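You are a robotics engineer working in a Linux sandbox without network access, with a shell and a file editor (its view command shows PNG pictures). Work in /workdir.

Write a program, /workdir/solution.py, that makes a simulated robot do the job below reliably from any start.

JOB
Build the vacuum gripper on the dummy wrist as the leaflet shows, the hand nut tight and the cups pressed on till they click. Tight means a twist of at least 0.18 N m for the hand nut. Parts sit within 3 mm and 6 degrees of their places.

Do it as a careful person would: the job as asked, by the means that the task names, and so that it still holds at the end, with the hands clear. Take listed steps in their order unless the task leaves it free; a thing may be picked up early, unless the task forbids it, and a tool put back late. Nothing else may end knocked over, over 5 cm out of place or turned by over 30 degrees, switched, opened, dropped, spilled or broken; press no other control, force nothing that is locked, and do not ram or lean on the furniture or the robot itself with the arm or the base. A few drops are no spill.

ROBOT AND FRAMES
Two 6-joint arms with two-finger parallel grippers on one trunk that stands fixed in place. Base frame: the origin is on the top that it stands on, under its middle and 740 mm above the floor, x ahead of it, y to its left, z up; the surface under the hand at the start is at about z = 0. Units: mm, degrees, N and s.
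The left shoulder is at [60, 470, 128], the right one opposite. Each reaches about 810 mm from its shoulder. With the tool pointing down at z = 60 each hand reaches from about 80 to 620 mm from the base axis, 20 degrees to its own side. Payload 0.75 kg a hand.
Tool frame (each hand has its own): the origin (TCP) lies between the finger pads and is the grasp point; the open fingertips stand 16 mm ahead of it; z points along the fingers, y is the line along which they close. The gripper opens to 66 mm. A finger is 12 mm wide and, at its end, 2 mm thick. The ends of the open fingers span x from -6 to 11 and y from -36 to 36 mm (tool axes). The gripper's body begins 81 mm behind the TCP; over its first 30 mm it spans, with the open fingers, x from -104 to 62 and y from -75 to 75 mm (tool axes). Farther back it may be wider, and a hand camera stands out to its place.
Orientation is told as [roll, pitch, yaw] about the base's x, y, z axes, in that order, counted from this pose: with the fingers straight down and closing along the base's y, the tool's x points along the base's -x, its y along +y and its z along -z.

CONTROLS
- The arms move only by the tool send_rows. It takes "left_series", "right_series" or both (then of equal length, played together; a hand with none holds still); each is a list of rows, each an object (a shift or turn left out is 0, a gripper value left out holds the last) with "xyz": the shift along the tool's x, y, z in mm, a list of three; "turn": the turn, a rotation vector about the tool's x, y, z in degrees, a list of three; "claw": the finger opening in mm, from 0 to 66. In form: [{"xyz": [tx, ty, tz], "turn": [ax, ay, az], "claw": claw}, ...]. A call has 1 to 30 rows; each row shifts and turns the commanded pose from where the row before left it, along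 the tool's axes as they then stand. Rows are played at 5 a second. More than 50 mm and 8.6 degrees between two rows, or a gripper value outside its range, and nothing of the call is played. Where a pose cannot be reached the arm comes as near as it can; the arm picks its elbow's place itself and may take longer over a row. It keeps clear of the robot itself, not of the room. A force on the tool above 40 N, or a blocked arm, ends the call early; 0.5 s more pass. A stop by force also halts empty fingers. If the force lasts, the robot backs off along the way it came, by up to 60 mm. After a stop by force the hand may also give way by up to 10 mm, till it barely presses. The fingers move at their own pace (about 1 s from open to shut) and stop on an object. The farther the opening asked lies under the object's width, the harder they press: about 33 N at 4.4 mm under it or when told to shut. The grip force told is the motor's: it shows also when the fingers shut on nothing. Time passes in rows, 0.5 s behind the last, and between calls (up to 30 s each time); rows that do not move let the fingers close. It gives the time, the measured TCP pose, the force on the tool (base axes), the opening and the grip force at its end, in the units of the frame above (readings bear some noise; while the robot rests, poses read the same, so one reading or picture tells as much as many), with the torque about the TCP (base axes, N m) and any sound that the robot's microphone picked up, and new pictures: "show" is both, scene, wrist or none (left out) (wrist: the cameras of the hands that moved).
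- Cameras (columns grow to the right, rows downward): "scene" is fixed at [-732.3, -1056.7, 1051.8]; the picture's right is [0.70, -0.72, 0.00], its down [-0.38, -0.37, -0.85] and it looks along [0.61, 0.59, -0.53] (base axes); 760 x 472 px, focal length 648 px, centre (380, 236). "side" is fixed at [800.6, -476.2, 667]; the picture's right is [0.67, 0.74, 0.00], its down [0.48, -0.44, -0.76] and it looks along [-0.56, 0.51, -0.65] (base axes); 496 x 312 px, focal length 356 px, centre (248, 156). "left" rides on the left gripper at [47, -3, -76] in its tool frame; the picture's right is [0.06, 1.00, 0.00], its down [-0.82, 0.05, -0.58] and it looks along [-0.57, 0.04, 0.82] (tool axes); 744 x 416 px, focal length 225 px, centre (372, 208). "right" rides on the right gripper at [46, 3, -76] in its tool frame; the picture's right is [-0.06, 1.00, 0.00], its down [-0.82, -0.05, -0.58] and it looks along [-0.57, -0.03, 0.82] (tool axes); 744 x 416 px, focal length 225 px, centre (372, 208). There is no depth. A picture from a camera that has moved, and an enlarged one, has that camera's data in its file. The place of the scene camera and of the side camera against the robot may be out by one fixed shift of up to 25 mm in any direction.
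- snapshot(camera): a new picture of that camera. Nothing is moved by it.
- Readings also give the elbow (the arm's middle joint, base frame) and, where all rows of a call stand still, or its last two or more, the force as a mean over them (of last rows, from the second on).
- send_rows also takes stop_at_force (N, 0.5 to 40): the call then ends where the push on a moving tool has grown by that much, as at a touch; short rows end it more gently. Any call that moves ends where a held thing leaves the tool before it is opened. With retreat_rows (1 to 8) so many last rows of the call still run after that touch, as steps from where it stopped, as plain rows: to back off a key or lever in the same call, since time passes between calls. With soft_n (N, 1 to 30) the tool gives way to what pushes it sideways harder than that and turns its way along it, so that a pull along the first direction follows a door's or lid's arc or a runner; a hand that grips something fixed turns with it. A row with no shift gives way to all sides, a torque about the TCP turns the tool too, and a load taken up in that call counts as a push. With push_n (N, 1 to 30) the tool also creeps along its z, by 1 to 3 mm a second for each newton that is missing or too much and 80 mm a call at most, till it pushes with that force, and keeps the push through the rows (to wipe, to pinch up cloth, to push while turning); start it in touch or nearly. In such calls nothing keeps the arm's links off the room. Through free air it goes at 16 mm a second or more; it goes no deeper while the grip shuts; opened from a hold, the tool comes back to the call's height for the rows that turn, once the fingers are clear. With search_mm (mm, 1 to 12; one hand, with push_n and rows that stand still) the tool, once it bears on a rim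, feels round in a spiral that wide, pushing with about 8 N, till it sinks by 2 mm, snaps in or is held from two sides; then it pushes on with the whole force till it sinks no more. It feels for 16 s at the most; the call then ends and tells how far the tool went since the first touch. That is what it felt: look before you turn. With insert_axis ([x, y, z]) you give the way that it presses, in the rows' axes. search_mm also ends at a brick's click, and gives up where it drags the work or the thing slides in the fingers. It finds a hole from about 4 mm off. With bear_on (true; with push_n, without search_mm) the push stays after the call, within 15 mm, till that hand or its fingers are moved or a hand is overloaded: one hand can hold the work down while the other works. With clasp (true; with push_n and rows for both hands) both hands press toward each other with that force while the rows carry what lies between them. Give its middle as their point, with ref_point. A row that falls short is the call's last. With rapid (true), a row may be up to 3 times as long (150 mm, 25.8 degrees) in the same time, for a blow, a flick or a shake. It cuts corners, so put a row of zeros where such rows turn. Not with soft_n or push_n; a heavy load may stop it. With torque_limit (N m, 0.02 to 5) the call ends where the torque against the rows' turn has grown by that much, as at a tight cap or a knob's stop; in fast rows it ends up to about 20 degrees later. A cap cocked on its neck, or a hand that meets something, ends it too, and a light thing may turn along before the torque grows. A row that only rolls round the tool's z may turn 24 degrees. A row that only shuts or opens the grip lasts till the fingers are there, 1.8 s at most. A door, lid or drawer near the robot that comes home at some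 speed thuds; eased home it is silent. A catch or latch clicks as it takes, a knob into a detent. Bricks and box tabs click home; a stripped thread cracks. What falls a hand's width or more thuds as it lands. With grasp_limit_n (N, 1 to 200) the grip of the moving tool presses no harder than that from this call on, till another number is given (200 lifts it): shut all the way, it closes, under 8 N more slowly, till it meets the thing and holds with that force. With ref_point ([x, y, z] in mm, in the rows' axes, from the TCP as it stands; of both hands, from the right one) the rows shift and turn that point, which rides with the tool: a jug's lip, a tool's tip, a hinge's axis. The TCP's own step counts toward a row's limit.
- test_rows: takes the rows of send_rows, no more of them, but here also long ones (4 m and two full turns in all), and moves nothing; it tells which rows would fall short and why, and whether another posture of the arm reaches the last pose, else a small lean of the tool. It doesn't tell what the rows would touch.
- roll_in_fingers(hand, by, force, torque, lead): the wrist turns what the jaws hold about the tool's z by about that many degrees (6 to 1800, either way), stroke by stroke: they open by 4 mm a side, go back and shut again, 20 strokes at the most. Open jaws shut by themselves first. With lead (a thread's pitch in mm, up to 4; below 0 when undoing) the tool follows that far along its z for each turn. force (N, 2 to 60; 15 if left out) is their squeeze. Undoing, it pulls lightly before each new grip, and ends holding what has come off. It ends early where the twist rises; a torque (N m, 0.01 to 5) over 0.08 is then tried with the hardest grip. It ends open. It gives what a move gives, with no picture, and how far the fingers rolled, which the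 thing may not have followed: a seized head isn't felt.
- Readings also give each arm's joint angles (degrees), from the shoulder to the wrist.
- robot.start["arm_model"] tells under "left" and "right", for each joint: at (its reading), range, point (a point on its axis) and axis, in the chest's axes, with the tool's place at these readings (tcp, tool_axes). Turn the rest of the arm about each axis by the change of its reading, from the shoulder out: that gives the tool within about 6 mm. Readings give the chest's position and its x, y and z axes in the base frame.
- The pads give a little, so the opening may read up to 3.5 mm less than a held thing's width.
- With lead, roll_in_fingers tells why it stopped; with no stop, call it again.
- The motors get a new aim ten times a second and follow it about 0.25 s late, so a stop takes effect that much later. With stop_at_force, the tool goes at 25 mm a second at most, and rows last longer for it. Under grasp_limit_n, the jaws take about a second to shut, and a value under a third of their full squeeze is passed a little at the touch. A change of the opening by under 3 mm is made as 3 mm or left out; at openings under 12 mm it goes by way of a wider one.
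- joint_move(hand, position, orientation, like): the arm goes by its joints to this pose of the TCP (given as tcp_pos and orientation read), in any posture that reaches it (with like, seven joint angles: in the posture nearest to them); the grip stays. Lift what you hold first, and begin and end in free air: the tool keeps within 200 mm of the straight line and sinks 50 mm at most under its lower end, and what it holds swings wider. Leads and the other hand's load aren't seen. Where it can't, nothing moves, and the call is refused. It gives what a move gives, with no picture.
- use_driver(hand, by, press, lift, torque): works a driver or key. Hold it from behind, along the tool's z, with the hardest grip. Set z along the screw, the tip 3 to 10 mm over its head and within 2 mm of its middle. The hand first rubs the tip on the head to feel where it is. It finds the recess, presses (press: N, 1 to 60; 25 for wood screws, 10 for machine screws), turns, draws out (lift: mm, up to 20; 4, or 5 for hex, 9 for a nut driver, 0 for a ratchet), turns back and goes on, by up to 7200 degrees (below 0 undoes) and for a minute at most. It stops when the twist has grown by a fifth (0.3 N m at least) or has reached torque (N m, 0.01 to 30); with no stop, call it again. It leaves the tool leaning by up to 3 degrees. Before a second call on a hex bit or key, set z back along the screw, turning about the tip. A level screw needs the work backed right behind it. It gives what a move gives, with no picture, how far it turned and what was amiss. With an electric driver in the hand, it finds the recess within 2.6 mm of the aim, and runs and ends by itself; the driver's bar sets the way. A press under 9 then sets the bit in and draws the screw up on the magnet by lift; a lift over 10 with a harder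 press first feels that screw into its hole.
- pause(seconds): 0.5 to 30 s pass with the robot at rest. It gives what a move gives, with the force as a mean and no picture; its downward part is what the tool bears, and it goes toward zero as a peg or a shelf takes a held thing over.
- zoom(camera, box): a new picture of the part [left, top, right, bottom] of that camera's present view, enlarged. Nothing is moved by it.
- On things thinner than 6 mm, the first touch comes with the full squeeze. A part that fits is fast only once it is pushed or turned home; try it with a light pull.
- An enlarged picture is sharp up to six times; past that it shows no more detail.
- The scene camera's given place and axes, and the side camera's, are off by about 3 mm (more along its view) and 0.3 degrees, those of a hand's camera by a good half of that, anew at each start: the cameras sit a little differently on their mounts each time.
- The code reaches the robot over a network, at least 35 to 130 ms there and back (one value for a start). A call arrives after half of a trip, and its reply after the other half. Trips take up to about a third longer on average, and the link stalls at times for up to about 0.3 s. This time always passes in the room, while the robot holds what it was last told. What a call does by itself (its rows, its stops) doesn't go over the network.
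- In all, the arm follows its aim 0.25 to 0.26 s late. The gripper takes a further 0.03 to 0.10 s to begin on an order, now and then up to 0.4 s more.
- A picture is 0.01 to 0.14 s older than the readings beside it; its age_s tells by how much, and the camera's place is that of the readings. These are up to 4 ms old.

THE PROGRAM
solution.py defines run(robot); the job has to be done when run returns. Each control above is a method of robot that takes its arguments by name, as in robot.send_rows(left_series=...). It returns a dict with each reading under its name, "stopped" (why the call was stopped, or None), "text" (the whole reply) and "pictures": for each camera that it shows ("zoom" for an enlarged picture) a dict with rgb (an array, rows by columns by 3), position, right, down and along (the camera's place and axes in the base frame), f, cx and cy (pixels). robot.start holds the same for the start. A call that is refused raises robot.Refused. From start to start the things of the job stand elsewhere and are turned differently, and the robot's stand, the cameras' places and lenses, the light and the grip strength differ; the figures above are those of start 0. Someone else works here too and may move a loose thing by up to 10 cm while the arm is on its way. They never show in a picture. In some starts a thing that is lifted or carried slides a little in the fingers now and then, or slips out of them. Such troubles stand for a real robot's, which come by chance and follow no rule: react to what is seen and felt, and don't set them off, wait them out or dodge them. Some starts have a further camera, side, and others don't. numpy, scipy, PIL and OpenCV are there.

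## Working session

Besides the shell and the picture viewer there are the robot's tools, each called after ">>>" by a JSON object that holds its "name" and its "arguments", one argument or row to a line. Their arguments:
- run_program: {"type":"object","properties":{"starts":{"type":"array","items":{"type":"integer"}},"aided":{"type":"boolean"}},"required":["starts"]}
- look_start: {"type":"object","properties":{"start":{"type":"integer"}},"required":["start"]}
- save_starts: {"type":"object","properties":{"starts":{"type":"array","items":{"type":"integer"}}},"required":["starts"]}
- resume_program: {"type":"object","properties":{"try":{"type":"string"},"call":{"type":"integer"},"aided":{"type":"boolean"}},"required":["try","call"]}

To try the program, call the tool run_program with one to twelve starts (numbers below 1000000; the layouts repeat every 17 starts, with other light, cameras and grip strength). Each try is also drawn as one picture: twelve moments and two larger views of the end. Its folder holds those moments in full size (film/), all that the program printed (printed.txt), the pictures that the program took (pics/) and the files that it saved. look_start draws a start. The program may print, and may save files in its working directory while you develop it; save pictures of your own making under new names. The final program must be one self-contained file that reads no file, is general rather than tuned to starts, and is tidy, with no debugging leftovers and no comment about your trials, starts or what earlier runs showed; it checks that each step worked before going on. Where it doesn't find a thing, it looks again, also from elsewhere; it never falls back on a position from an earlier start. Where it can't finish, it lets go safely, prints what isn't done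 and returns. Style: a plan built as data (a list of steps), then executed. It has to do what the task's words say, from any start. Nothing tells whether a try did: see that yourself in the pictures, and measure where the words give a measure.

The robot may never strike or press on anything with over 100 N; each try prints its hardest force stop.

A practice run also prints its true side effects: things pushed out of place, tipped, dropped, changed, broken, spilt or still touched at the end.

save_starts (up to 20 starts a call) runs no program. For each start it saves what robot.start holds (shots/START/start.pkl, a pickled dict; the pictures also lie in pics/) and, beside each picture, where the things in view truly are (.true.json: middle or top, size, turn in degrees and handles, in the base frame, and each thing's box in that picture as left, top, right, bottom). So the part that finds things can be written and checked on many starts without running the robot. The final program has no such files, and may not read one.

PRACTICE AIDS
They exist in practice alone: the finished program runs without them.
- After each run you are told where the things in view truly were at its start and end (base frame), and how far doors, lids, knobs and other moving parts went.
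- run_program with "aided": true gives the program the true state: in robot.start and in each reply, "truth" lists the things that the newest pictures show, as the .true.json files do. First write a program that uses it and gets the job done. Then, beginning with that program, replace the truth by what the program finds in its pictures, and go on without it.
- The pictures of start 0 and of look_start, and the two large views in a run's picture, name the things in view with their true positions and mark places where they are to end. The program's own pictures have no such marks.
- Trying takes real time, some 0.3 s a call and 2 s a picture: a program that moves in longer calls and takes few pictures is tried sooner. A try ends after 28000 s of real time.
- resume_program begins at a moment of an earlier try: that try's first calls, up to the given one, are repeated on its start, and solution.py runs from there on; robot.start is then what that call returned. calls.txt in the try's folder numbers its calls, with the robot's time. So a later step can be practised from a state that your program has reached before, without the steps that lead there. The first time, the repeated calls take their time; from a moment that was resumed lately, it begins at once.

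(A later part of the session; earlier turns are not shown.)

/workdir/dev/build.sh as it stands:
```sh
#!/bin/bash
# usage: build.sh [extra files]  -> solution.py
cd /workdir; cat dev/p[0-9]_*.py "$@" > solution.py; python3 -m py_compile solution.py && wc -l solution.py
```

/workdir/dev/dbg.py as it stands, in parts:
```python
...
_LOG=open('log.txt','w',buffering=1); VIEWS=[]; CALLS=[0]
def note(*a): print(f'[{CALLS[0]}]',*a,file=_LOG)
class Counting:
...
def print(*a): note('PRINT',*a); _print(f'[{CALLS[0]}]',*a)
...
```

```bash
cd /workdir && cat dev/p5_eyes.py dev/p6_job.py
```

```text
# ---------------------------------------------------------------- finding things

# hue (degrees) and strength of each colour, counted from the table's own
COLOURS = {"green": (135, 190, 0.4, 9), "brass": (67, 92, 0.5, 9), "orange": (25, 64, 0.55, 9),
           "red": (-20, 16, 0.4, 9), "blue": (-150, -108, 0.42, 9), "grey": (-150, -60, 0.08, 0.4)}
GOOD_FIT = 0.6


def chroma(view):
    logs = np.log(view.smooth + 12)
    return logs[..., :2] - logs[..., 1:]


def on_level(view, pixels, z):
    """Where the lines of sight through these pixels come down to that height."""
    rays = view.rays(pixels) @ view.T[:3, :3].T
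    return view.T[:3, 3] + rays * ((z - view.T[2, 3]) / np.minimum(rays[..., 2:], -1e-3))


def in_work_area(points):
    return (np.abs(points[..., 0] - 280) < 380) & (np.abs(points[..., 1]) < 640)


def hidden(view, points, others):
    hit = np.zeros(len(points), bool)
    for shape, X in others:
        hit |= shape.hides(apply(inv(X), points), apply(inv(X), view.T[:3, 3]), 1.0)
    return hit


def open_ground(view, others, stride=4):
    """A coarse mask of the pixels that look at the work area."""
    grid = np.stack(np.meshgrid(np.arange(0, view.w, stride), np.arange(0, view.h, stride)), -1) + (stride - 1) / 2
    points = on_level(view, grid.reshape(-1, 2), 0.0)
    free = (in_work_area(points) & ~hidden(view, points, others)).reshape(grid.shape[:2])
    return np.repeat(np.repeat(free, stride, 0), stride, 1)[:view.h, :view.w]


def table_tint(view, others):
    return np.median(chroma(view)[open_ground(view, others)], axis=0)


def colour_mask(view, tint, colour):
    a, b = np.moveaxis(chroma(view) - tint, 2, 0)
    low, high, weak, strong = COLOURS[colour]
    strength = np.hypot(a, b)
    hue = wrap(np.degrees(np.arctan2(b, a)) - (low + high) / 2)
    return (np.abs(hue) < (high - low) / 2) & (strength > weak) & (strength < strong)


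def blobs(view, tint, kind, ground):
    """Patches of a kind's colour and about its size: their pixels, and whether they are seen whole."""
    mask = (colour_mask(view, tint, kind.colour) & ground).astype(np.uint8)
    if kind.colour == "grey":
        mask = cv2.morphologyEx(mask, cv2.MORPH_OPEN, np.ones((4, 4), np.uint8))
    count, labels = cv2.connectedComponents(cv2.morphologyEx(mask, cv2.MORPH_CLOSE, np.ones((3, 3), np.uint8)))
    edge = cv2.erode(ground.astype(np.uint8), np.ones((5, 5), np.uint8), borderValue=0) == 0
    for label in range(1, count):
        rows, columns = np.nonzero(labels == label)
        if len(rows) < 8:
            continue
        pixels = np.c_[columns, rows]
        length = max(cv2.minAreaRect(on_level(view, pixels, 15)[:, :2].astype(np.float32))[1])
        least = 0.35 * min(kind.size) if kind.round else 0.6 * max(kind.size)
        if least < length < 1.5 * max(kind.size) + 30:
            yield pixels, not edge[rows, columns].any()


def guesses_from(view, pixels, kind, rest):
    """Poses in that way of resting which might have given this patch."""
    points = on_level(view, pixels, min(Thing(kind, rest).middle[2], 20))
    (x, y), (a, b), angle = cv2.minAreaRect(points[:, :2].astype(np.float32))
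    if kind.round:
        yaws = range(0, 360, 15) if lies(rest) else [0]
    else:
        yaws = angle + 90 * (b > a) + np.array([-4, 0, 4]) if kind.size[0] > 150 else range(0, 180, 9)
    return [standing(x, y, yaw) @ rest for yaw in yaws]


# ---------------------------------------------------------------- the bench: what stands where, and getting about

CARRY_HEIGHT = 190.0
SURVEY = ((230, -24), (250, -8), (270, 9), (290, 26))


def hand_at(x, y, z, yaw=0.0, lean=0.0):
    return standing(x, y, yaw, z) @ turn(y=-lean) @ pose(TOOL_DOWN)


def clearance(T, gap, cloud):
    """The room that the hand has at this pose; its body needs more than the fingers."""
    near = apply(inv(T), cloud[np.abs(cloud - T[:3, 3] + 90 * T[:3, 2]).max(1) < 175])
    body = min(BODY.distance(near), apply(T, BODY.cloud)[:, 2].min())
    return min(hand_shape(round(gap)).distance(near), body - 5)


def climb(side, T, step=18.0):
    """Poses from T straight up to the carrying height."""
    height = max(CARRY_HEIGHT - T[2, 3], 0)
    poses = [raised(side, T, h) for h in np.linspace(0, height, math.ceil(height / step) + 1)[1:]]
    return [T] + [P for P in poses if P is not None]


def assembled(mounted):
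    """The dummy wrist with these parts on it, as one shape."""
    shape = Shape(25, 2.0).add(WRIST.shape)
    for kind, x in mounted:
        shape.add(kind.shape, x, kind.seat)
    return shape


class Bench:
    def __init__(self, robot):
        self.robot, self.reckoning = robot, Reckoning()
        self.arms = [Arm(robot, side, self.reckoning) for side in ("left", "right")]
        self.things, self.mounted, self.wrist_found, self.leaflet = [], [], False, None
        self.tint, self.busy = {}, None

    def seat(self, kind, x):
        return self.reckoning.wrist() @ shift(x, 0, kind.seat)

    def build(self, mounted=None):
        return assembled(self.mounted if mounted is None else mounted), self.reckoning.wrist()

    def landmark(self):
        """The part of the build that the next part has to fit, and what else may hide it."""
        top = [(kind, x) for kind, x in self.mounted if kind is not ADAPTER]
        shape = Shape(80, 1.5).add(STUD) if top else Shape(40, 1.5).add(WRIST.shape)
        for kind, x in top:
            shape.add(kind.shape, x, kind.seat)
        return shape, [(kind.shape, self.seat(kind, x)) for kind, x in self.mounted if not top]

    def scenery(self):
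        return [(POLE, np.eye(4))] + ([(LEAFLET, self.leaflet)] if self.leaflet is not None else [])

    def obstacles(self, but=None, mounted=None):
        shapes = self.scenery() + [self.build(mounted)] + [(t.kind.shape, t.X) for t in self.things if t is not but]
        return np.vstack([apply(X, shape.cloud) for shape, X in shapes])

    def screens(self, arm, but=None):
        """What may hide a loose thing from this arm's camera."""
        return [arm.hand(), self.build()] + [(t.kind.shape, t.X) for t in self.things if t is not but and t.kind.round]

    def use(self, arm):
        """Make room for this arm."""
        if self.busy not in (None, arm):
            self.park(self.busy)
        self.busy = arm

    def park(self, arm):
        y = SHOULDER[arm.side][1]
        self.travel(arm, hand_at(270, 0.85 * y, 280, -0.04 * y))

    def travel(self, arm, goal):
        """Up, across by the joints (round the tall things if need be) and down."""
        arm.reading_for(goal)
        if np.linalg.norm((goal - arm.T)[:2, 3]) < 25 and apart(goal, arm.T)[1] < 15:
            return arm.slide(goal, 18.0)
        up = [arm.reading_for(T) for T in climb(arm.side, arm.T)]
        down = [arm.reading_for(T) for T in climb(arm.side, goal)[::-1]]
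        tall = np.vstack([apply(X, shape.cloud) for shape, X in self.scenery()])
        offsets, best = self.reckoning.offsets(arm.side), None
        for pull in (0, 15, 30, 45):
            via = (up[-1] + down[0]) / 2 + pull * np.array([0, -1, 0.8, 0, 0.2, 0])
            across = [a + (b - a) * s for a, b in ((up[-1], via), (via, down[0])) for s in np.linspace(0, 1, 7)[1:]]
            room = min(self.room(arm, forward(arm.side, q + offsets), tall) for q in across[1:-2])
            if best is None or room > best[0]:
                best = room, via
            if room > 25:
                break
        arm.follow(up[1:] + [best[1]] + down, pace=0.9)

    def room(self, arm, T, cloud):
        room = clearance(T, arm.gap, cloud)
        if arm.held is not None:
            room = min(room, arm.held.kind.shape.distance(apply(inv(T @ arm.in_hand), cloud)))
        return room

    def hover(self, arm, at, back, z, yaw=0.0, lean=0.0):
        """Hold the hand over a spot, drawn back toward its shoulder; whether the arm can."""
        out = unit((at - SHOULDER[arm.side]) * (1, 1, 0))
        heading = math.degrees(math.atan2(out[1], out[0]))
        T = raised(arm.side, hand_at(*(at - back * out)[:2], z, heading + yaw, lean), 0)
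        tall = np.vstack([apply(X, shape.cloud) for shape, X in self.scenery()])
        if T is None or posture(arm.side, T) is None or clearance(T, 66, tall) < 15:
            return False
        self.travel(arm, T)
        return True

    # ------------------------------------------------------------ looking

    def find_wrist(self, arm):
        """Find the dummy wrist from above, with a camera whose pose is still rough."""
        for x, lean in ((250, -2), (230, -18), (280, 14), (200, -30)):
            self.travel(arm, hand_at(x, math.copysign(150, SHOULDER[arm.side][1]), 300, 0, lean))
            view = arm.look()
            self.tint.setdefault(arm.side, table_tint(view, [arm.hand()]))
            found = []
            for pixels, _ in blobs(view, self.tint[arm.side], WRIST, open_ground(view, [arm.hand()])):
                guesses = [X for z in (-15, 10) for X in guesses_from(view, pixels, WRIST, shift(z=z))]
                found.append(locate(view, WRIST.shape, guesses, 25, (30, 30, 30, 6, 6, 8), [arm.hand()]))
            for rough in sorted(found, key=lambda f: -f.score)[:2]:
                close = arm.look(apply(rough.X, WRIST.shape.cloud), 15)
                fit = locate(close, WRIST.shape, [rough.X], 8, (20, 20, 30, 6, 6, 6), [arm.hand()])
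                if fit.score < GOOD_FIT:
                    continue
                towards = self.reckoning.x[32] if self.wrist_found else 90
                fit.X = fit.X @ turn(z=180 * (abs(wrap(yaw_of(fit.X) - towards)) > 90))
                if not self.wrist_found:
                    self.reckoning.x[30:] = fit.X[0, 3], fit.X[1, 3], yaw_of(fit.X)
                if self.reckoning.observe(arm, close, WRIST.shape, fit):
                    self.wrist_found = True
                    return
        raise Trouble("the dummy wrist was not found")

    def sight_build(self, arm, view, reach=6.0, wide=1.0):
        """Fit the build in this picture and correct the reckoning by it; its pose, or None."""
        (shape, others), X = self.landmark(), self.reckoning.wrist()
        others += [arm.hand()] + ([(arm.held.kind.shape, arm.T @ arm.in_hand)] if arm.held else [])
        fit = locate(view, shape, [X], reach, wide * np.array([4, 4, 3, 1, 1, 1]), others)
        if fit.score > GOOD_FIT and self.reckoning.observe(arm, view, shape, fit):
            return fit.X
        return None

    def calibrate(self):
        """Show each hand's camera the dummy wrist from several postures."""
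        for arm in sorted(self.arms, key=lambda a: -abs(a.T[1, 3])):
            self.park(arm)
            arm.rest()
        for arm in self.arms:
            self.use(arm)
            self.find_wrist(arm)
            seen = 0
            for stance in ((60, 220, 0, 10), (30, 190, 70, 0), (30, 190, -70, 0), (90, 150, 0, 35), (0, 170, 0, 0)):
                if self.hover(arm, self.reckoning.wrist()[:3, 3], *stance):
                    view = arm.look(apply(self.reckoning.wrist(), WRIST.shape.cloud), 20)
                    seen += self.sight_build(arm, view, 25, 3) is not None
            if seen < 2:
                raise Trouble("the dummy wrist was not seen well enough")

    def find_leaflet(self):
        guesses = [standing(x, y, yaw) for y in range(-350, 351, 70) for x in range(380, 621, 40)
                   for yaw in range(-24, 25, 8)]
        guesses.sort(key=lambda X: abs(X[1, 3]))
        for arm, y, lean in itertools.product(self.arms[::-1], (70, 200), (44, 34)):
            self.use(arm)
            self.travel(arm, hand_at(220, math.copysign(y, SHOULDER[arm.side][1]), 320, 0, lean))
            fit = locate(arm.look(), LEAFLET, guesses, 45, (40, 40, 6, 1, 1, 6), [arm.hand()], keep=6)
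            if fit.score > 0.5:
                self.leaflet = standing(fit.X[0, 3], fit.X[1, 3], yaw_of(fit.X))
                return

    def known(self, colour, at):
        return any(t.kind.colour == colour and np.linalg.norm((t.middle - at)[:2]) < 18 + t.kind.size[0] / 4
                   for t in self.things)

    def identify(self, arm, view, pixels, kind, reach):
        """Fit a thing to a patch of a picture, in an enlarged one, in each way that it can rest."""
        best, close = Fit(None), None
        for rest in kind.rests:
            guesses = guesses_from(view, pixels, kind, rest)
            close = close or arm.look(apply(guesses[0], kind.shape.cloud), reach + 5)
            fit = locate(close, kind.shape, guesses, reach, (reach, reach, 5, 1.5, 1.5, 6), self.screens(arm), level=True)
            fit.score -= 0.04 * max(abs(fit.X[2, 3] - rest[2, 3]) - 4, 0)
            best = max(best, fit, key=lambda f: f.score)
        return best

    def scan(self, arm, kinds):
        """Add the things of these kinds that this arm's camera sees from where it is."""
        view = arm.look()
        ground = open_ground(view, [arm.hand(), self.build()] + self.scenery())
        for kind in kinds:
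            for pixels, whole in blobs(view, self.tint[arm.side], kind, ground):
                points = on_level(view, pixels, 15)
                if self.known(kind.colour, (points.min(0) + points.max(0)) / 2):
                    continue
                fit = self.identify(arm, view, pixels, kind, 20 if whole else 45)
                if fit.score > (GOOD_FIT if whole else 0.75) and not self.known(kind.colour, Thing(kind, fit.X).middle):
                    self.things.append(Thing(kind, fit.X))
                    if kind is STRIP and fit.X[2, 3] > 7 and not any(t.kind is REST for t in self.things):
                        self.things.append(Thing(REST, fit.X @ inv(STRIP.rests[0])))

    def survey(self, kinds=KINDS):
        for arm in sorted(self.arms, key=lambda a: a is not self.busy):
            self.use(arm)
            for x, lean in SURVEY:
                self.travel(arm, hand_at(x, math.copysign(200, SHOULDER[arm.side][1]), 300, 0, lean))
                self.scan(arm, kinds)

    def look_round(self, arm, kind, at):
        """Look for a thing that is not where it was, from above that spot."""
        count = len(self.things)
        for stance in ((40, 250, 0, 10), (40, 230, 90, 10), (40, 230, -90, 10)):
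            if len(self.things) == count and self.hover(arm, at, *stance):
                self.scan(arm, (kind,))

    def recheck(self, arm, thing):
        """Look closely at a thing under the hand and correct its place; whether it is still there."""
        kind, others = thing.kind, self.screens(arm, thing)
        view = arm.look(thing.cloud, 14)
        about = shift(*thing.middle)
        guesses = [about @ turn(z=a) @ inv(about) @ thing.X for a in (0, -3, 3)[:1 if kind.round else 3]]
        fit = locate(view, kind.shape, guesses, 14, (14, 14, 5, 1.5, 1.5, 6), others, level=True)
        if fit.score < GOOD_FIT:
            return False
        level = min(kind.rests, key=lambda rest: abs(rest[2, 3] - fit.X[2, 3]) + tilt_of(rest))[2, 3]
        free = refine(view, kind.shape, fit.X, (5, 5, 10, 4, 4, 4), others, reaches=(0.7, 0.5))
        thing.X = fit.X
        if (free.score > GOOD_FIT and tilt_of(free.X) < 3 and abs(free.X[2, 3] - level) < 4
                and self.reckoning.observe(arm, view, kind.shape, free, level)):
            middle = apply(free.X, (0, 0, kind.shape.middle))
            thing.X = standing(*middle[:2], yaw_of(free.X), middle[2] - kind.shape.middle)
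        return True

    def sight_held(self, arm):
        """Look how the part sits in the fingers."""
        kind, in_hand = arm.held.kind, arm.in_hand
        if kind.round:
            in_hand = in_hand @ turn(z=math.degrees(math.atan2(in_hand[1, 1], in_hand[1, 0])) - 90)
        shapes = [kind.shape]
        if kind is CUP:
            shapes = [Squashed(kind.shape, (1, min((arm.gap + give) / kind.width, 1), 1)) for give in (2, 3.5, 5)]
        spot = shift(z=kind.grip_z)
        for reach, turns, enough in ((6, (0,), 0.72), (16, range(-30, 31, 6), GOOD_FIT)):
            view = arm.look(apply(arm.T @ in_hand, kind.shape.cloud), reach + 1)
            guesses = [arm.T @ in_hand @ spot @ turn(y=a) @ inv(spot) for a in turns]
            fit = max((locate(view, shape, guesses, reach, (3, 2, 3, 1.5, 4, 1.5), [arm.hand()]) for shape in shapes),
                      key=lambda f: f.score)
            if fit.score > enough:
                arm.in_hand = inv(arm.T) @ fit.X
                return
        raise Trouble("the %s was not seen in the hand" % kind.name)

    def sight_seated(self, arm, kind, x):
        """The pose of a part that was let go at its place, or None."""
        for stance, reach in ((None, 5), ((30, 200, 0, 10), 15), ((30, 200, 80, 10), 15), ((30, 200, -80, 10), 15)):
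            if stance is None or self.hover(arm, self.seat(kind, x)[:3, 3], *stance):
                X = self.seat(kind, x)
                view = arm.look(apply(X, kind.shape.cloud), reach + 7)
                guesses = [shift(z=z) @ X for z in np.arange(0, kind.lift if stance else 1, 8)]
                fit = locate(view, kind.shape, guesses, reach, (3, 3, 5, 3, 3, 3), [arm.hand(), self.build()])
                if fit.score > GOOD_FIT:
                    return fit.X
        return None
```

```bash
cd /workdir && cat dev/p7_job.py; cat dev/lg; cat dev/show.py
```

```text
# ---------------------------------------------------------------- the job

ORDER = ([(ADAPTER, 0.0), (MANIFOLD, 0.0)] + [(STEM, x) for x in SOCKETS] + [(STRIP, 0.0), (NUT, 0.0)]
         + [(CUP, x) for x in SOCKETS])
LEANS = (0, 10, 20, 28, 36)
ROLL_END = 155.0
TIGHT = 0.32

Move = collections.namedtuple("Move", "thing arm pick place cost room")


def still(rows):
    return [{}] * rows


class Job(Bench):

    # ------------------------------------------------------------ choosing a grip

    def best_hold(self, arm, kind, X, grip, cloud, rise):
        """The cheapest hand pose for a part at X that can go straight up by rise: cost, room, pose."""
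        options, wound = [], -ROLL_END if kind is NUT else 0
        for spin in range(0, 360, 15 if kind.round and not lies(X) else 180):
            T = X @ turn(z=spin) @ grip
            low, high = posture(arm.side, T), posture(arm.side, shift(z=rise) @ T)
            if low is not None and high is not None and tilt_of(T) > 115:
                stretch = max(42 - min(low[2], high[2]), 0) + max(20 - min(low[4], high[4]), 0)
                options.append((0.15 * stretch + 0.03 * abs(low[3]) + 0.006 * abs(low[5] - wound), T))
        best = (math.inf, -math.inf, None)
        cloud = cloud[np.abs(cloud - X[:3, 3] - 100 * UP).max(1) < 300]
        for cost, T in sorted(options, key=lambda option: option[0]):
            if cost > best[0]:
                break
            room = math.inf
            for P in climb(arm.side, T, 24.0):
                room = min(room, clearance(P, kind.opening, cloud))
                if room < 1:
                    break
            cost += 0.06 * max(14 - room, 0) ** 2
            if room >= 1 and cost < best[0]:
                best = cost, room, T
        return best

    def plan_move(self, thing, X, rise=20.0, mounted=None, leans=LEANS):
        """The cheapest arm and grip that take a thing from where it is to X, or None."""
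        kind, best = thing.kind, None
        cloud = self.obstacles(thing, mounted)
        above = apply(inv(thing.X), cloud[cloud[:, 2] > thing.cloud[:, 2].max()])
        if thing.upright and kind.shape.distance(above * (1, 1, 0.05)) < 1:
            return None
        tilts = tilt_of(thing.X), tilt_of(X)
        if max(tilts) > 30:
            leans = [np.mean(tilts) + more for more in (0, -5, 5, -10, 10)]
        for lean, sign, arm in itertools.product(leans, (1, -1), self.arms):
            slants = [abs(tilt - lean) for tilt in tilts]
            depth, cost = min(kind.deepest(thing.X, slants[0]), kind.deepest(X, slants[1])), 0.025 * sum(slants)
            if depth < 0.5 or lean == 0 > sign or best and cost > best.cost:
                continue
            grip = kind.grip(sign * lean, depth)
            taking, room, pick = self.best_hold(arm, kind, thing.X, grip, cloud, 20)
            if pick is None or best and cost + taking > best.cost:
                continue
            putting, _, place = self.best_hold(arm, kind, X, grip, cloud, rise)
            if place is not None and not (best and cost + taking + putting > best.cost):
                best = Move(thing, arm, pick, place, cost + taking + putting, room)
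        return best

    def plan_mount(self, thing, x, mounted=None):
        kind = thing.kind
        if not thing.upright:
            return None
        return self.plan_move(thing, self.seat(kind, x), kind.lift + 16, mounted, (0,) if kind is NUT else LEANS)

    def choose(self, kind, x):
        """The best loose part for this place; looks for one, or stands one up within reach, if need be."""
        for _ in range(5):
            loose = [thing for thing in self.things if thing.kind is kind]
            moves = [move for move in (self.plan_mount(thing, x) for thing in loose) if move]
            if moves:
                return min(moves, key=lambda move: move.cost)
            if not loose:
                self.survey((kind,))
            elif not any(self.move_aside(thing, x) for thing in loose):
                self.make_room(loose[0])
        raise Trouble("no %s was found within reach" % kind.name)

    # ------------------------------------------------------------ taking a part and putting it down

    def take(self, move):
        arm, thing, kind = move.arm, move.thing, move.thing.kind
        in_hand = inv(move.pick) @ thing.X
        self.use(arm)
        arm.claw(kind.opening)
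        self.travel(arm, raised(arm.side, move.pick, thing.cloud[:, 2].max() - move.pick[2, 3] + FINGERTIP + 22))
        was = thing.middle
        there = self.recheck(arm, thing)
        if not there or np.linalg.norm(thing.middle - was) > 6 + move.room / 2:
            if not there:
                self.things.remove(thing)
                self.look_round(arm, kind, was)
            raise Trouble("the %s is no longer where it was" % kind.name)
        grip = thing.X @ inv(in_hand)
        over = raised(arm.side, grip, arm.T[2, 3] - grip[2, 3] - 8)
        arm.follow(arm.line(over) + arm.line(shift(z=10) @ grip, 8.0, over))
        arm.sink(grip, (4, 0))
        arm.settle(grip, in_hand @ shift(z=kind.grip_z), (1.5, 1.5, 1.2, 1.2, 2.0), 2)
        arm.held, arm.in_hand = thing, inv(arm.T) @ thing.X
        self.things.remove(thing)
        arm.claw(0)
        if not self.grips(arm):
            raise Trouble("the %s was not gripped" % kind.name)
        arm.rise(15)

    def grips(self, arm):
        kind = arm.held.kind
        return (0.45 if kind is CUP else 0.7) * kind.width - 2 < arm.gap < kind.width + 2

    def tool_for(self, arm, X, like):
        """The tool pose that brings the held part to X, spun about the part's axis to be near the pose like."""
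        spin = yaw_of(inv(X) @ like @ arm.in_hand)
        return X @ turn(z=spin if arm.held.kind.round else 180 * round(spin / 180)) @ inv(arm.in_hand)

    def let_go(self, arm, rise):
        arm.claw(arm.held.kind.opening)
        arm.held = None
        arm.rise(rise)

    def set_down(self, arm, X, place):
        """Stand the held part on the table at X."""
        thing = arm.held
        self.travel(arm, raised(arm.side, place, 30))
        self.sight_held(arm)
        goal = self.tool_for(arm, X, place)
        arm.sink(goal, (10, 3))
        arm.settle(goal, arm.in_hand, (4, 4, 1, 1, 3), 2)
        arm.sink(goal, (-2,))
        thing.X = shift(*(arm.T @ arm.in_hand - X)[:2, 3]) @ X
        self.things.append(thing)
        arm.rest()
        self.let_go(arm, thing.cloud[:, 2].max() + 15)
        if not self.recheck(arm, thing):
            self.things.remove(thing)
            self.look_round(arm, thing.kind, thing.middle)

    def bare_spots(self, thing):
        """Places on the table with room for this thing, the handiest first."""
        cloud = self.obstacles(thing, ORDER)
        spots = np.array(list(itertools.product(range(120, 421, 20), range(-360, 361, 20))), float)
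        room = cKDTree(cloud[cloud[:, 2] < 150, :2]).query(spots)[0] - thing.kind.size[0] / 2
        cost = (np.linalg.norm(spots - thing.X[:2, 3], axis=1) + 8 * np.maximum(60 - room, 0)
                + np.linalg.norm(spots - self.reckoning.wrist()[:2, 3], axis=1))
        return [spots[k] for k in np.argsort(cost) if room[k] > min(25, room.max() - 5)]

    def move_aside(self, thing, x):
        """Move a part to a bare spot, and upright or one step nearer to that, so that it can go on to its place."""
        kind, spots = thing.kind, self.bare_spots(thing)
        goals = [standing(*spot, yaw_of(thing.X)) for spot in spots[:120:3] if tilt_of(thing.X) < 150]
        if not thing.upright:
            goals = goals[::3] + [standing(*spot, yaw) @ kind.rests[1] for spot in spots[:90:9] for yaw in range(0, 360, 45)]
        for X in goals:
            move = self.plan_move(thing, X)
            if move is None:
                continue
            was, thing.X = thing.X, X
            if thing.upright:
                onward = self.plan_mount(thing, x, ORDER[:ORDER.index((kind, x))])
            else:
                onward = self.plan_move(thing, standing(*thing.middle[:2]))
            thing.X = was
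            if onward and onward.room > (10 if kind.round and not lies(X) else 2):
                self.take(move)
                self.set_down(move.arm, X, move.place)
                return True
        return False

    def next_place(self, thing):
        """The nearest of the free places for this kind of part."""
        free = [x for kind, x in ORDER if kind is thing.kind and (kind, x) not in self.mounted]
        return min(free, key=lambda x: np.linalg.norm(self.seat(thing.kind, x)[:3, 3] - thing.middle))

    def make_room(self, thing):
        """Move the nearest small neighbour away from a part that the hand cannot get at."""
        near = sorted((t for t in self.things if t.kind.round and t is not thing),
                      key=lambda t: thing.kind.shape.distance(apply(inv(thing.X), t.cloud)))
        if not any(self.move_aside(t, self.next_place(t)) for t in near[:2]):
            self.things.remove(thing)
            raise Trouble("the %s cannot be reached" % thing.kind.name)

    def clear_site(self):
        """Move away the small parts that the build would come to overhang or crowd."""
        def in_the_way(thing):
            along, across, _ = np.abs(apply(inv(self.reckoning.wrist()), thing.cloud)).min(0)
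            return thing.kind.round and along < 125 and across < 32

        for _ in range(8):
            if not any(self.move_aside(t, self.next_place(t)) for t in self.things[:] if in_the_way(t)):
                return

    # ------------------------------------------------------------ fitting a part

    def height(self, arm, goal):
        """How far the held part is above its seat."""
        return (arm.T @ arm.in_hand)[2, 3] - (goal @ arm.in_hand)[2, 3]

    def line_up(self, move, x):
        """Bring the part just over its first touch, by sight; the tool's pose with the part seated."""
        arm, kind = move.arm, move.thing.kind
        view_from = shift(z=kind.lift + 16) @ self.tool_for(arm, self.seat(kind, x), move.place)
        if not kind.round:
            aside = self.reckoning.wrist()[:3, 1] * (kind.width / 2 + 38)
            view_from = shift(*aside * -np.sign(aside[0])) @ view_from
        self.travel(arm, raised(arm.side, view_from, 0))
        self.sight_held(arm)
        shape, X = self.build()
        X = self.sight_build(arm, arm.look(apply(X, shape.cloud[np.abs(shape.cloud[:, 0] - x) < 60]), 8))
        if X is None:
            X = self.reckoning.wrist()
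        entry = apply(X, (x, 0, kind.seat + kind.lift))
        goal = self.tool_for(arm, standing(*entry[:2], yaw_of(X), entry[2] - kind.lift), move.place)
        arm.slide(shift(z=kind.lift + 16) @ goal)
        arm.sink(goal, (kind.lift + 8, kind.lift + 3))
        arm.settle(goal, arm.in_hand, (0.8, 0.8, 1.0, 1.0, 0.7))
        return goal

    def slip_on(self, arm, goal, play):
        """Lower the part lightly, and feel for the hole where it stops; whether it came within play of its seat."""
        def high():
            return self.height(arm, goal) > play

        arm.press(4, still(14))
        if high():
            arm.press(9, still(3), search_mm=3)
        if high() and not arm.held.kind.round and self.height(arm, goal) < arm.held.kind.lift - 6:
            up = arm.T[:3, :3].T @ UP
            arm.press(7, [{"turn": (up * a).tolist()} for a in [0.5] * 6 + [-0.5] * 12 + [0.5] * 6 + [0] * 6])
        return not high()

    def click_on(self, arm, goal):
        """Push the held cup harder and harder till it clicks or the fingers slide."""
        for force in (16, 22, 27):
            if arm.heard or self.height(arm, goal) < -4:
                return
            arm.press(force, still(10))

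    def press_cup(self, arm, X):
        """Press on a cup that sits on its stem with the fingertips, till it clicks."""
        tip = shift(CUP.pad, 0, FINGERTIP)
        goal = pose(arm.T[:3, :3], apply(X, (0, 0, CUP.size[2]))) @ inv(tip)
        arm.claw(12)
        arm.slide(shift(z=16) @ goal)
        arm.sink(goal, (9, 4))
        for force in (6, 18, 24, 30):
            if not arm.heard:
                arm.press(force, still(12))
        arm.rise(30)
        arm.claw(CUP.opening)

    def start_nut(self, arm, goal, feel):
        """Set the nut on the stud and give it a first turn; whether it then holds against a light pull."""
        arm.press(4, still(3 if feel else 12), **({"search_mm": 2} if feel else {}))
        arm.sink(arm.T, (-4,))
        arm.roll(ROLL_END)
        before = self.height(arm, goal)
        arm.slide(shift(z=7) @ arm.T, 2.0, free=False)
        held = self.height(arm, goal) - before < 4
        arm.rest()
        return held

    def tighten(self, arm, goal):
        """Run the nut down stroke by stroke, then turn on in small steps till it is tight."""
        snug = False
        for _ in range(16):
            arm.claw(NUT.width + 10)
            arm.roll(-ROLL_END)
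            there = pose(arm.T[:3, :3], goal[:3, 3])
            if apart(there, arm.T)[0] > 2.5:
                arm.slide(there, 3.0)
            arm.claw(0)
            if not self.grips(arm):
                raise Trouble("the hand nut came off the stud")
            if snug or arm.roll(ROLL_END, 16.0, torque_limit=0.12):
                for _ in range(15):
                    if arm.aim[5] < ROLL_END + 10:
                        arm.roll(arm.aim[5] + 3)
                    if arm.twisting() > TIGHT:
                        return
            snug = arm.twisting() > 0.12
        raise Trouble("the hand nut does not get tight")

    def mount(self, kind, x):
        """Take a part, fit it at its place, let go and see that it sits."""
        move = self.choose(kind, x)
        arm = move.arm
        self.take(move)
        for attempt in range(6):
            goal = self.line_up(move, x)
            arm.heard = ""
            if self.start_nut(arm, goal, attempt % 2) if kind is NUT else self.slip_on(arm, goal, 3.5 if kind is CUP else 2.5):
                break
            arm.rise(kind.lift + 18 - self.height(arm, goal))
        else:
            raise Trouble("the %s does not go on" % kind.name)
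        if kind is NUT:
            self.tighten(arm, goal)
            arm.rest()
        if kind is CUP:
            self.click_on(arm, goal)
        self.let_go(arm, kind.size[2] + 20)
        X = self.sight_seated(arm, kind, x)
        if X is not None and kind is CUP and not arm.heard:
            self.press_cup(arm, X)
        if X is None:
            raise Trouble("the %s is not at its place" % kind.name)
        part = Thing(kind, X)
        if np.linalg.norm(part.middle - Thing(kind, self.seat(kind, x)).middle) > 4.5 or tilt_of(X) > 5 or kind is CUP and not arm.heard:
            self.things.append(part)
            raise Trouble("the %s does not sit right" % kind.name)
        self.mounted.append((kind, x))

    # ------------------------------------------------------------ after trouble

    def recover(self):
        """Get the working hand empty and clear."""
        arm = self.busy
        if arm is None:
            return
        arm.rest()
        thing = arm.held
        if thing is not None and self.grips(arm):
            arm.rise(max(CARRY_HEIGHT - 30 - arm.T[2, 3], 5))
            grip = inv(arm.in_hand)
            for spot in self.bare_spots(thing)[:200:3]:
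                X = standing(*spot, yaw_of(thing.X))
                place = self.best_hold(arm, thing.kind, X, grip, self.obstacles(), 30)[2]
                if place is not None:
                    return self.set_down(arm, X, place)
        if thing is not None:
            at = arm.T[:3, 3]
            self.let_go(arm, max(CARRY_HEIGHT - 30 - at[2], 5))
            self.look_round(arm, thing.kind, at)

    def clear_hands(self):
        for arm in sorted(self.arms, key=lambda a: a is not self.busy):
            self.park(arm)


Step = collections.namedtuple("Step", "name action arguments")

PLAN = ([Step("find the dummy wrist", Job.calibrate, ()),
         Step("find the leaflet", Job.find_leaflet, ()),
         Step("find the parts", Job.survey, ()),
         Step("clear the site", Job.clear_site, ())]
        + [Step("fit the %s" % kind.name + (" at %+.0f mm" % x if x else ""), Job.mount, (kind, x)) for kind, x in ORDER]
        + [Step("clear the hands", Job.clear_hands, ())])


def carry_out(job, step, tries=6):
    """Do a step, starting it afresh after trouble; whether it got done."""
    troubled = False
    for _ in range(tries):
        try:
            if troubled:
                job.recover()
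            step.action(job, *step.arguments)
            return True
        except (Trouble, job.robot.Refused) as trouble:
            print("%s: %s" % (step.name, trouble))
            troubled = True
    return False


def run(robot):
    job = Job(robot)
    for number, step in enumerate(PLAN):
        if not carry_out(job, step):
            carry_out(job, Step("let go", Job.recover, ()), 2)
            carry_out(job, PLAN[-1], 2)
            print("Not done:", "; ".join(left.name for left in PLAN[number:-1]))
            return
    print("The vacuum gripper is built.")
#!/bin/bash
# lg run from-pattern [lines]
f=$(ls -d /workdir/runs/$1*|head -1)/log.txt
sed -n "/$2/,\$p" $f | grep -v 'obs .* ok\|joint_move\|^  *[~^]*$' | sed 's/ sd .*//; s/ lag .*gap/ gap/; s/send_rows //; s/stopped in row . (\w* hand): //; s/the \w* tool went since the first touch/went/; s/  */ /g' | cut -c1-${W:-200} | head -${3:-60}
from dev.lib import *
run=glob.glob(f'runs/{sys.argv[1]}*')[0]; T,V=views_of(run); ns=sys.argv[2:]; raw='raw' in ns; w=next((int(a[1:]) for a in ns if a[0]=='w'),744); ns=[a for a in ns if a[0].isdigit()]
sel=[]
for a in ns:
    lo,hi=(a.split('-')*2)[:2]; sel+=[n for n in V if int(lo)<=n<=int(hi)]
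mont([overlay(V[n],[] if raw else None) for n in sel],'pics/a.png',max(1,min(len(sel),1500//w)),w); print(sel)
```

```bash
cd /workdir && python3 - <<'E'
s=open('dev/dbg.py').read()
s=s.replace("def note(*a): print(f'[{CALLS[0]}]',*a,file=_LOG)","def note(*a): _LOG.write(' '.join(map(str,(f'[{CALLS[0]}]',)+a))+'\\n')")
open('dev/dbg.py','w').write(s)
E
dev/build.sh dev/dbg.py && cd /tmp && python3 -c "
import sys; sys.path.insert(0,'/workdir')
import solution as s
s.note('a',1); s.print('x'); print(open('log.txt').read())"; cat /workdir/dev/lib.py; ls /workdir/runs | tail -5
```

```text
1676 solution.py
[0] x
[0] a 1
[0] PRINT x

import glob,json,pickle,os,sys
for _f in sorted(glob.glob('/workdir/dev/p[0-9]_*.py')): exec(compile(open(_f).read(),_f,'exec'))
np.set_printoptions(precision=2,suppress=True,linewidth=170)
def load(f):
    p=json.load(open(f.replace('.png','.json'))); p['rgb']=cv2.imread(f)[:,:,::-1]; return View(p)
def draw(view,items,scale=1,step=1.0,img=None):
    "items: (shape, T_cam_obj)"
    if img is None: img=cv2.resize(view.rgb[:,:,::-1],None,fx=scale,fy=scale,interpolation=cv2.INTER_CUBIC).copy()
    for sh,T in items:
        P,_=sh.outline(inv(T)[:3,3],step); C=apply(T,P); ok=C[:,2]>5
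        for s2,T2 in items: ok&=~s2.hides(apply(inv(T2),C),inv(T2)[:3,3])
        for u,v in (view.project(C[ok])+.5)*scale-.5:
            if abs(u)<1e4 and abs(v)<1e4: cv2.circle(img,(int(u*16),int(v*16)),10,(255,0,255),-1,cv2.LINE_AA,4)
    return img
from dev.mont import mont
def view_of(l):
    T=l['T']; v=View(dict(rgb=l['rgb'],f=l['f'],cx=l['centre'][0]+.5,cy=l['centre'][1]+.5,right=T[:3,0],down=T[:3,1],along=T[:3,2],position=T[:3,3])); v.q=l['q']; return v
def views_of(run):
    T,V=pickle.load(open(run+'/views.pkl','rb')); out={}
    for l in V:
        l['rgb']=cv2.imdecode(l['jpg'],1); out[l['n']]=l
    return T,out
def overlay(l,fits=None):
    im=np.ascontiguousarray(l['rgb'][:,:,::-1])
    for i,(name,score,X,px) in enumerate(l['fits'] if fits is None else fits):
        for u,v in px: cv2.circle(im,(int(u*16),int(v*16)),9,[(255,0,255),(0,255,255),(255,255,0)][i%3],-1,cv2.LINE_AA,4)
    cv2.putText(im,f"{l['n']} {l['h']} "+' '.join(f'{f[0]}:{f[1]:.2f}' for f in l['fits'][:5]),(4,408),0,.5,(0,255,0),1)
    return im
024_start0
025_start0
025_start15
025_start2
025_start9
```

>>> {"name": "run_program", "arguments": {
  "starts": [0,2,15]
}}

```text
start 0: the program ran to its end; ended at 1353 s after 949 calls; force stops 0; side effects: none; picture: runs/026_start0/film.png
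truly, at the start (base frame, mm): wrist adapter middle [412.0, 288.0, 8.0], turned 140.0 degrees; vacuum manifold middle [181.0, 36.0, 11.0], turned -58.0 degrees; cup stem middle [300.0, 116.0, 26.0], turned 91.0 degrees; cup stem middle [419.0, -260.0, 26.0], turned 11.0 degrees; cup stem middle [460.0, 18.0, 26.0], turned 150.0 degrees; cup stem middle [419.0, -360.0, 26.0], turned 84.0 degrees; clamp strip middle [328.0, 343.0, 18.0], turned -94.0 degrees; hand nut middle [201.0, 388.0, 9.0], turned -151.0 degrees; suction cup middle [430.0, 71.0, 12.0], turned 102.0 degrees; suction cup middle [140.0, -189.0, 12.0], turned -1.0 degrees; suction cup middle [362.0, -39.0, 12.0], turned -64.0 degrees; suction cup middle [433.0, -138.0, 12.0], turned -120.0 degrees; stem holder middle [355.0, -205.0, 9.0], turned -90.0 degrees; strip rest middle [328.0, 343.0, 7.0], turned -94.0 degrees; leaflet middle [600.0, 106.0, 133.0], turned -92.0 degrees
truly, at the end (base frame, mm): wrist adapter middle [305.0, 30.0, 50.0], turned 90.0 degrees; vacuum manifold middle [305.0, 30.0, 69.0], turned -90.0 degrees; cup stem middle [306.0, 117.0, 93.0], turned 105.0 degrees; cup stem middle [306.0, -17.0, 93.0], turned 45.0 degrees; cup stem middle [306.0, 77.0, 93.0], turned 135.0 degrees; cup stem middle [305.0, -57.0, 93.0], turned 132.0 degrees; clamp strip middle [306.0, 30.0, 88.0], turned -90.0 degrees; hand nut middle [305.0, 30.0, 101.0], turned 138.0 degrees; suction cup middle [306.0, 117.0, 122.0], turned 86.0 degrees; suction cup middle [311.0, 95.0, 104.0], turned 8.0 degrees; suction cup middle [309.0, -11.0, 125.0], turned -165.0 degrees; suction cup middle [306.0, 77.0, 122.0], turned -92.0 degrees; strip rest middle [328.0, 343.0, 7.0], turned -94.0 degrees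; stem holder middle [355.0, -205.0, 9.0], turned -90.0 degrees
[404] fit the cup at +47 mm: the cup is not at its place
[464] fit the cup at -47 mm: the cup is not at its place
[560] fit the cup at -47 mm: no cup was found within reach
[656] fit the cup at -47 mm: no cup was found within reach
[752] fit the cup at -47 mm: no cup was found within reach
[848] fit the cup at -47 mm: no cup was found within reach
[946] fit the cup at -47 mm: no cup was found within reach
[949] Not done: fit the cup at -47 mm; fit the cup at -87 mm

start 2: the program ran to its end; ended at 758 s after 427 calls; force stops 0; side effects: none; picture: runs/026_start2/film.png
truly, at the start (base frame, mm): wrist adapter middle [121.0, 72.0, 8.0], turned -54.0 degrees; vacuum manifold middle [356.0, 200.0, 11.0], turned 94.0 degrees; cup stem middle [351.0, -248.0, 26.0], turned -167.0 degrees; cup stem middle [341.0, -153.0, 26.0], turned 10.0 degrees; cup stem middle [236.0, -284.0, 26.0], turned 100.0 degrees; cup stem middle [293.0, -218.0, 26.0], turned -45.0 degrees; clamp strip middle [235.0, 229.0, 18.0], turned -122.0 degrees; hand nut middle [135.0, -89.0, 9.0], turned 50.0 degrees; suction cup middle [190.0, -353.0, 12.0], turned -88.0 degrees; suction cup middle [115.0, -299.0, 12.0], turned -136.0 degrees; suction cup middle [435.0, -238.0, 12.0], turned 32.0 degrees; suction cup middle [210.0, -224.0, 12.0], turned -55.0 degrees; stem holder middle [305.0, -355.0, 9.0], turned -90.0 degrees; leaflet middle [575.0, -163.0, 133.0], turned -90.0 degrees; strip rest middle [235.0, 229.0, 7.0], turned -122.0 degrees
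truly, at the end (base frame, mm): wrist adapter middle [255.0, -120.0, 50.0], turned -91.0 degrees; vacuum manifold middle [255.0, -120.0, 69.0], turned -89.0 degrees; cup stem middle [256.0, -167.0, 93.0], turned -137.0 degrees; cup stem middle [256.0, -207.0, 93.0], turned 43.0 degrees; cup stem middle [254.0, -33.0, 93.0], turned 105.0 degrees; cup stem middle [254.0, -73.0, 93.0], turned -44.0 degrees; clamp strip middle [254.0, -119.0, 88.0], turned 91.0 degrees; hand nut middle [255.0, -120.0, 101.0], turned -132.0 degrees; suction cup middle [256.0, -167.0, 122.0], turned -69.0 degrees; suction cup middle [255.0, -73.0, 122.0], turned -122.0 degrees; suction cup middle [256.0, -207.0, 122.0], turned -15.0 degrees; suction cup middle [254.0, -33.0, 122.0], turned -23.0 degrees; stem holder middle [305.0, -355.0, 9.0], turned -90.0 degrees; strip rest middle [236.0, 229.0, 7.0], turned -122.0 degrees; leaflet middle [575.0, -163.0, 133.0], turned -90.0 degrees
[401] fit the cup at -87 mm: the cup is no longer where it was
[427] The vacuum gripper is built.

start 15: the program ran to its end; ended at 699 s after 420 calls; force stops 0; side effects: none; picture: runs/026_start15/film.png
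truly, at the start (base frame, mm): wrist adapter middle [179.0, 100.0, 8.0], turned -179.0 degrees; vacuum manifold middle [350.0, 232.0, 11.0], turned -57.0 degrees; cup stem middle [349.0, -337.0, 26.0], turned -93.0 degrees; cup stem middle [164.0, -246.0, 26.0], turned -141.0 degrees; cup stem middle [401.0, 13.0, 26.0], turned 5.0 degrees; cup stem middle [159.0, -178.0, 7.0], turned -66.0 degrees; clamp strip middle [111.0, 227.0, 18.0], turned -87.0 degrees; hand nut middle [251.0, 79.0, 9.0], turned 120.0 degrees; suction cup middle [391.0, -108.0, 12.0], turned 0.0 degrees; suction cup middle [114.0, -272.0, 12.0], turned 175.0 degrees; suction cup middle [117.0, -42.0, 12.0], turned 120.0 degrees; suction cup middle [322.0, -250.0, 12.0], turned -49.0 degrees; stem holder middle [229.0, -231.0, 9.0], turned -96.0 degrees; leaflet middle [572.0, 26.0, 133.0], turned -80.0 degrees; strip rest middle [111.0, 227.0, 7.0], turned -87.0 degrees
truly, at the end (base frame, mm): wrist adapter middle [255.0, -20.0, 50.0], turned 90.0 degrees; vacuum manifold middle [255.0, -20.0, 69.0], turned -89.0 degrees; cup stem middle [256.0, -66.0, 93.0], turned -73.0 degrees; cup stem middle [254.0, 28.0, 93.0], turned -123.0 degrees; cup stem middle [254.0, 67.0, 93.0], turned 16.0 degrees; cup stem middle [256.0, -107.0, 93.0], turned 1.0 degrees; clamp strip middle [254.0, -20.0, 88.0], turned -89.0 degrees; hand nut middle [255.0, -20.0, 101.0], turned 73.0 degrees; suction cup middle [256.0, -66.0, 122.0], turned 15.0 degrees; suction cup middle [254.0, 28.0, 122.0], turned 177.0 degrees; suction cup middle [254.0, 67.0, 122.0], turned 121.0 degrees; suction cup middle [256.0, -107.0, 122.0], turned -4.0 degrees; stem holder middle [229.0, -231.0, 9.0], turned -96.0 degrees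; strip rest middle [111.0, 227.0, 7.0], turned -87.0 degrees
[202] fit the stem at -87 mm: the stem is no longer where it was
[420] The vacuum gripper is built.
```

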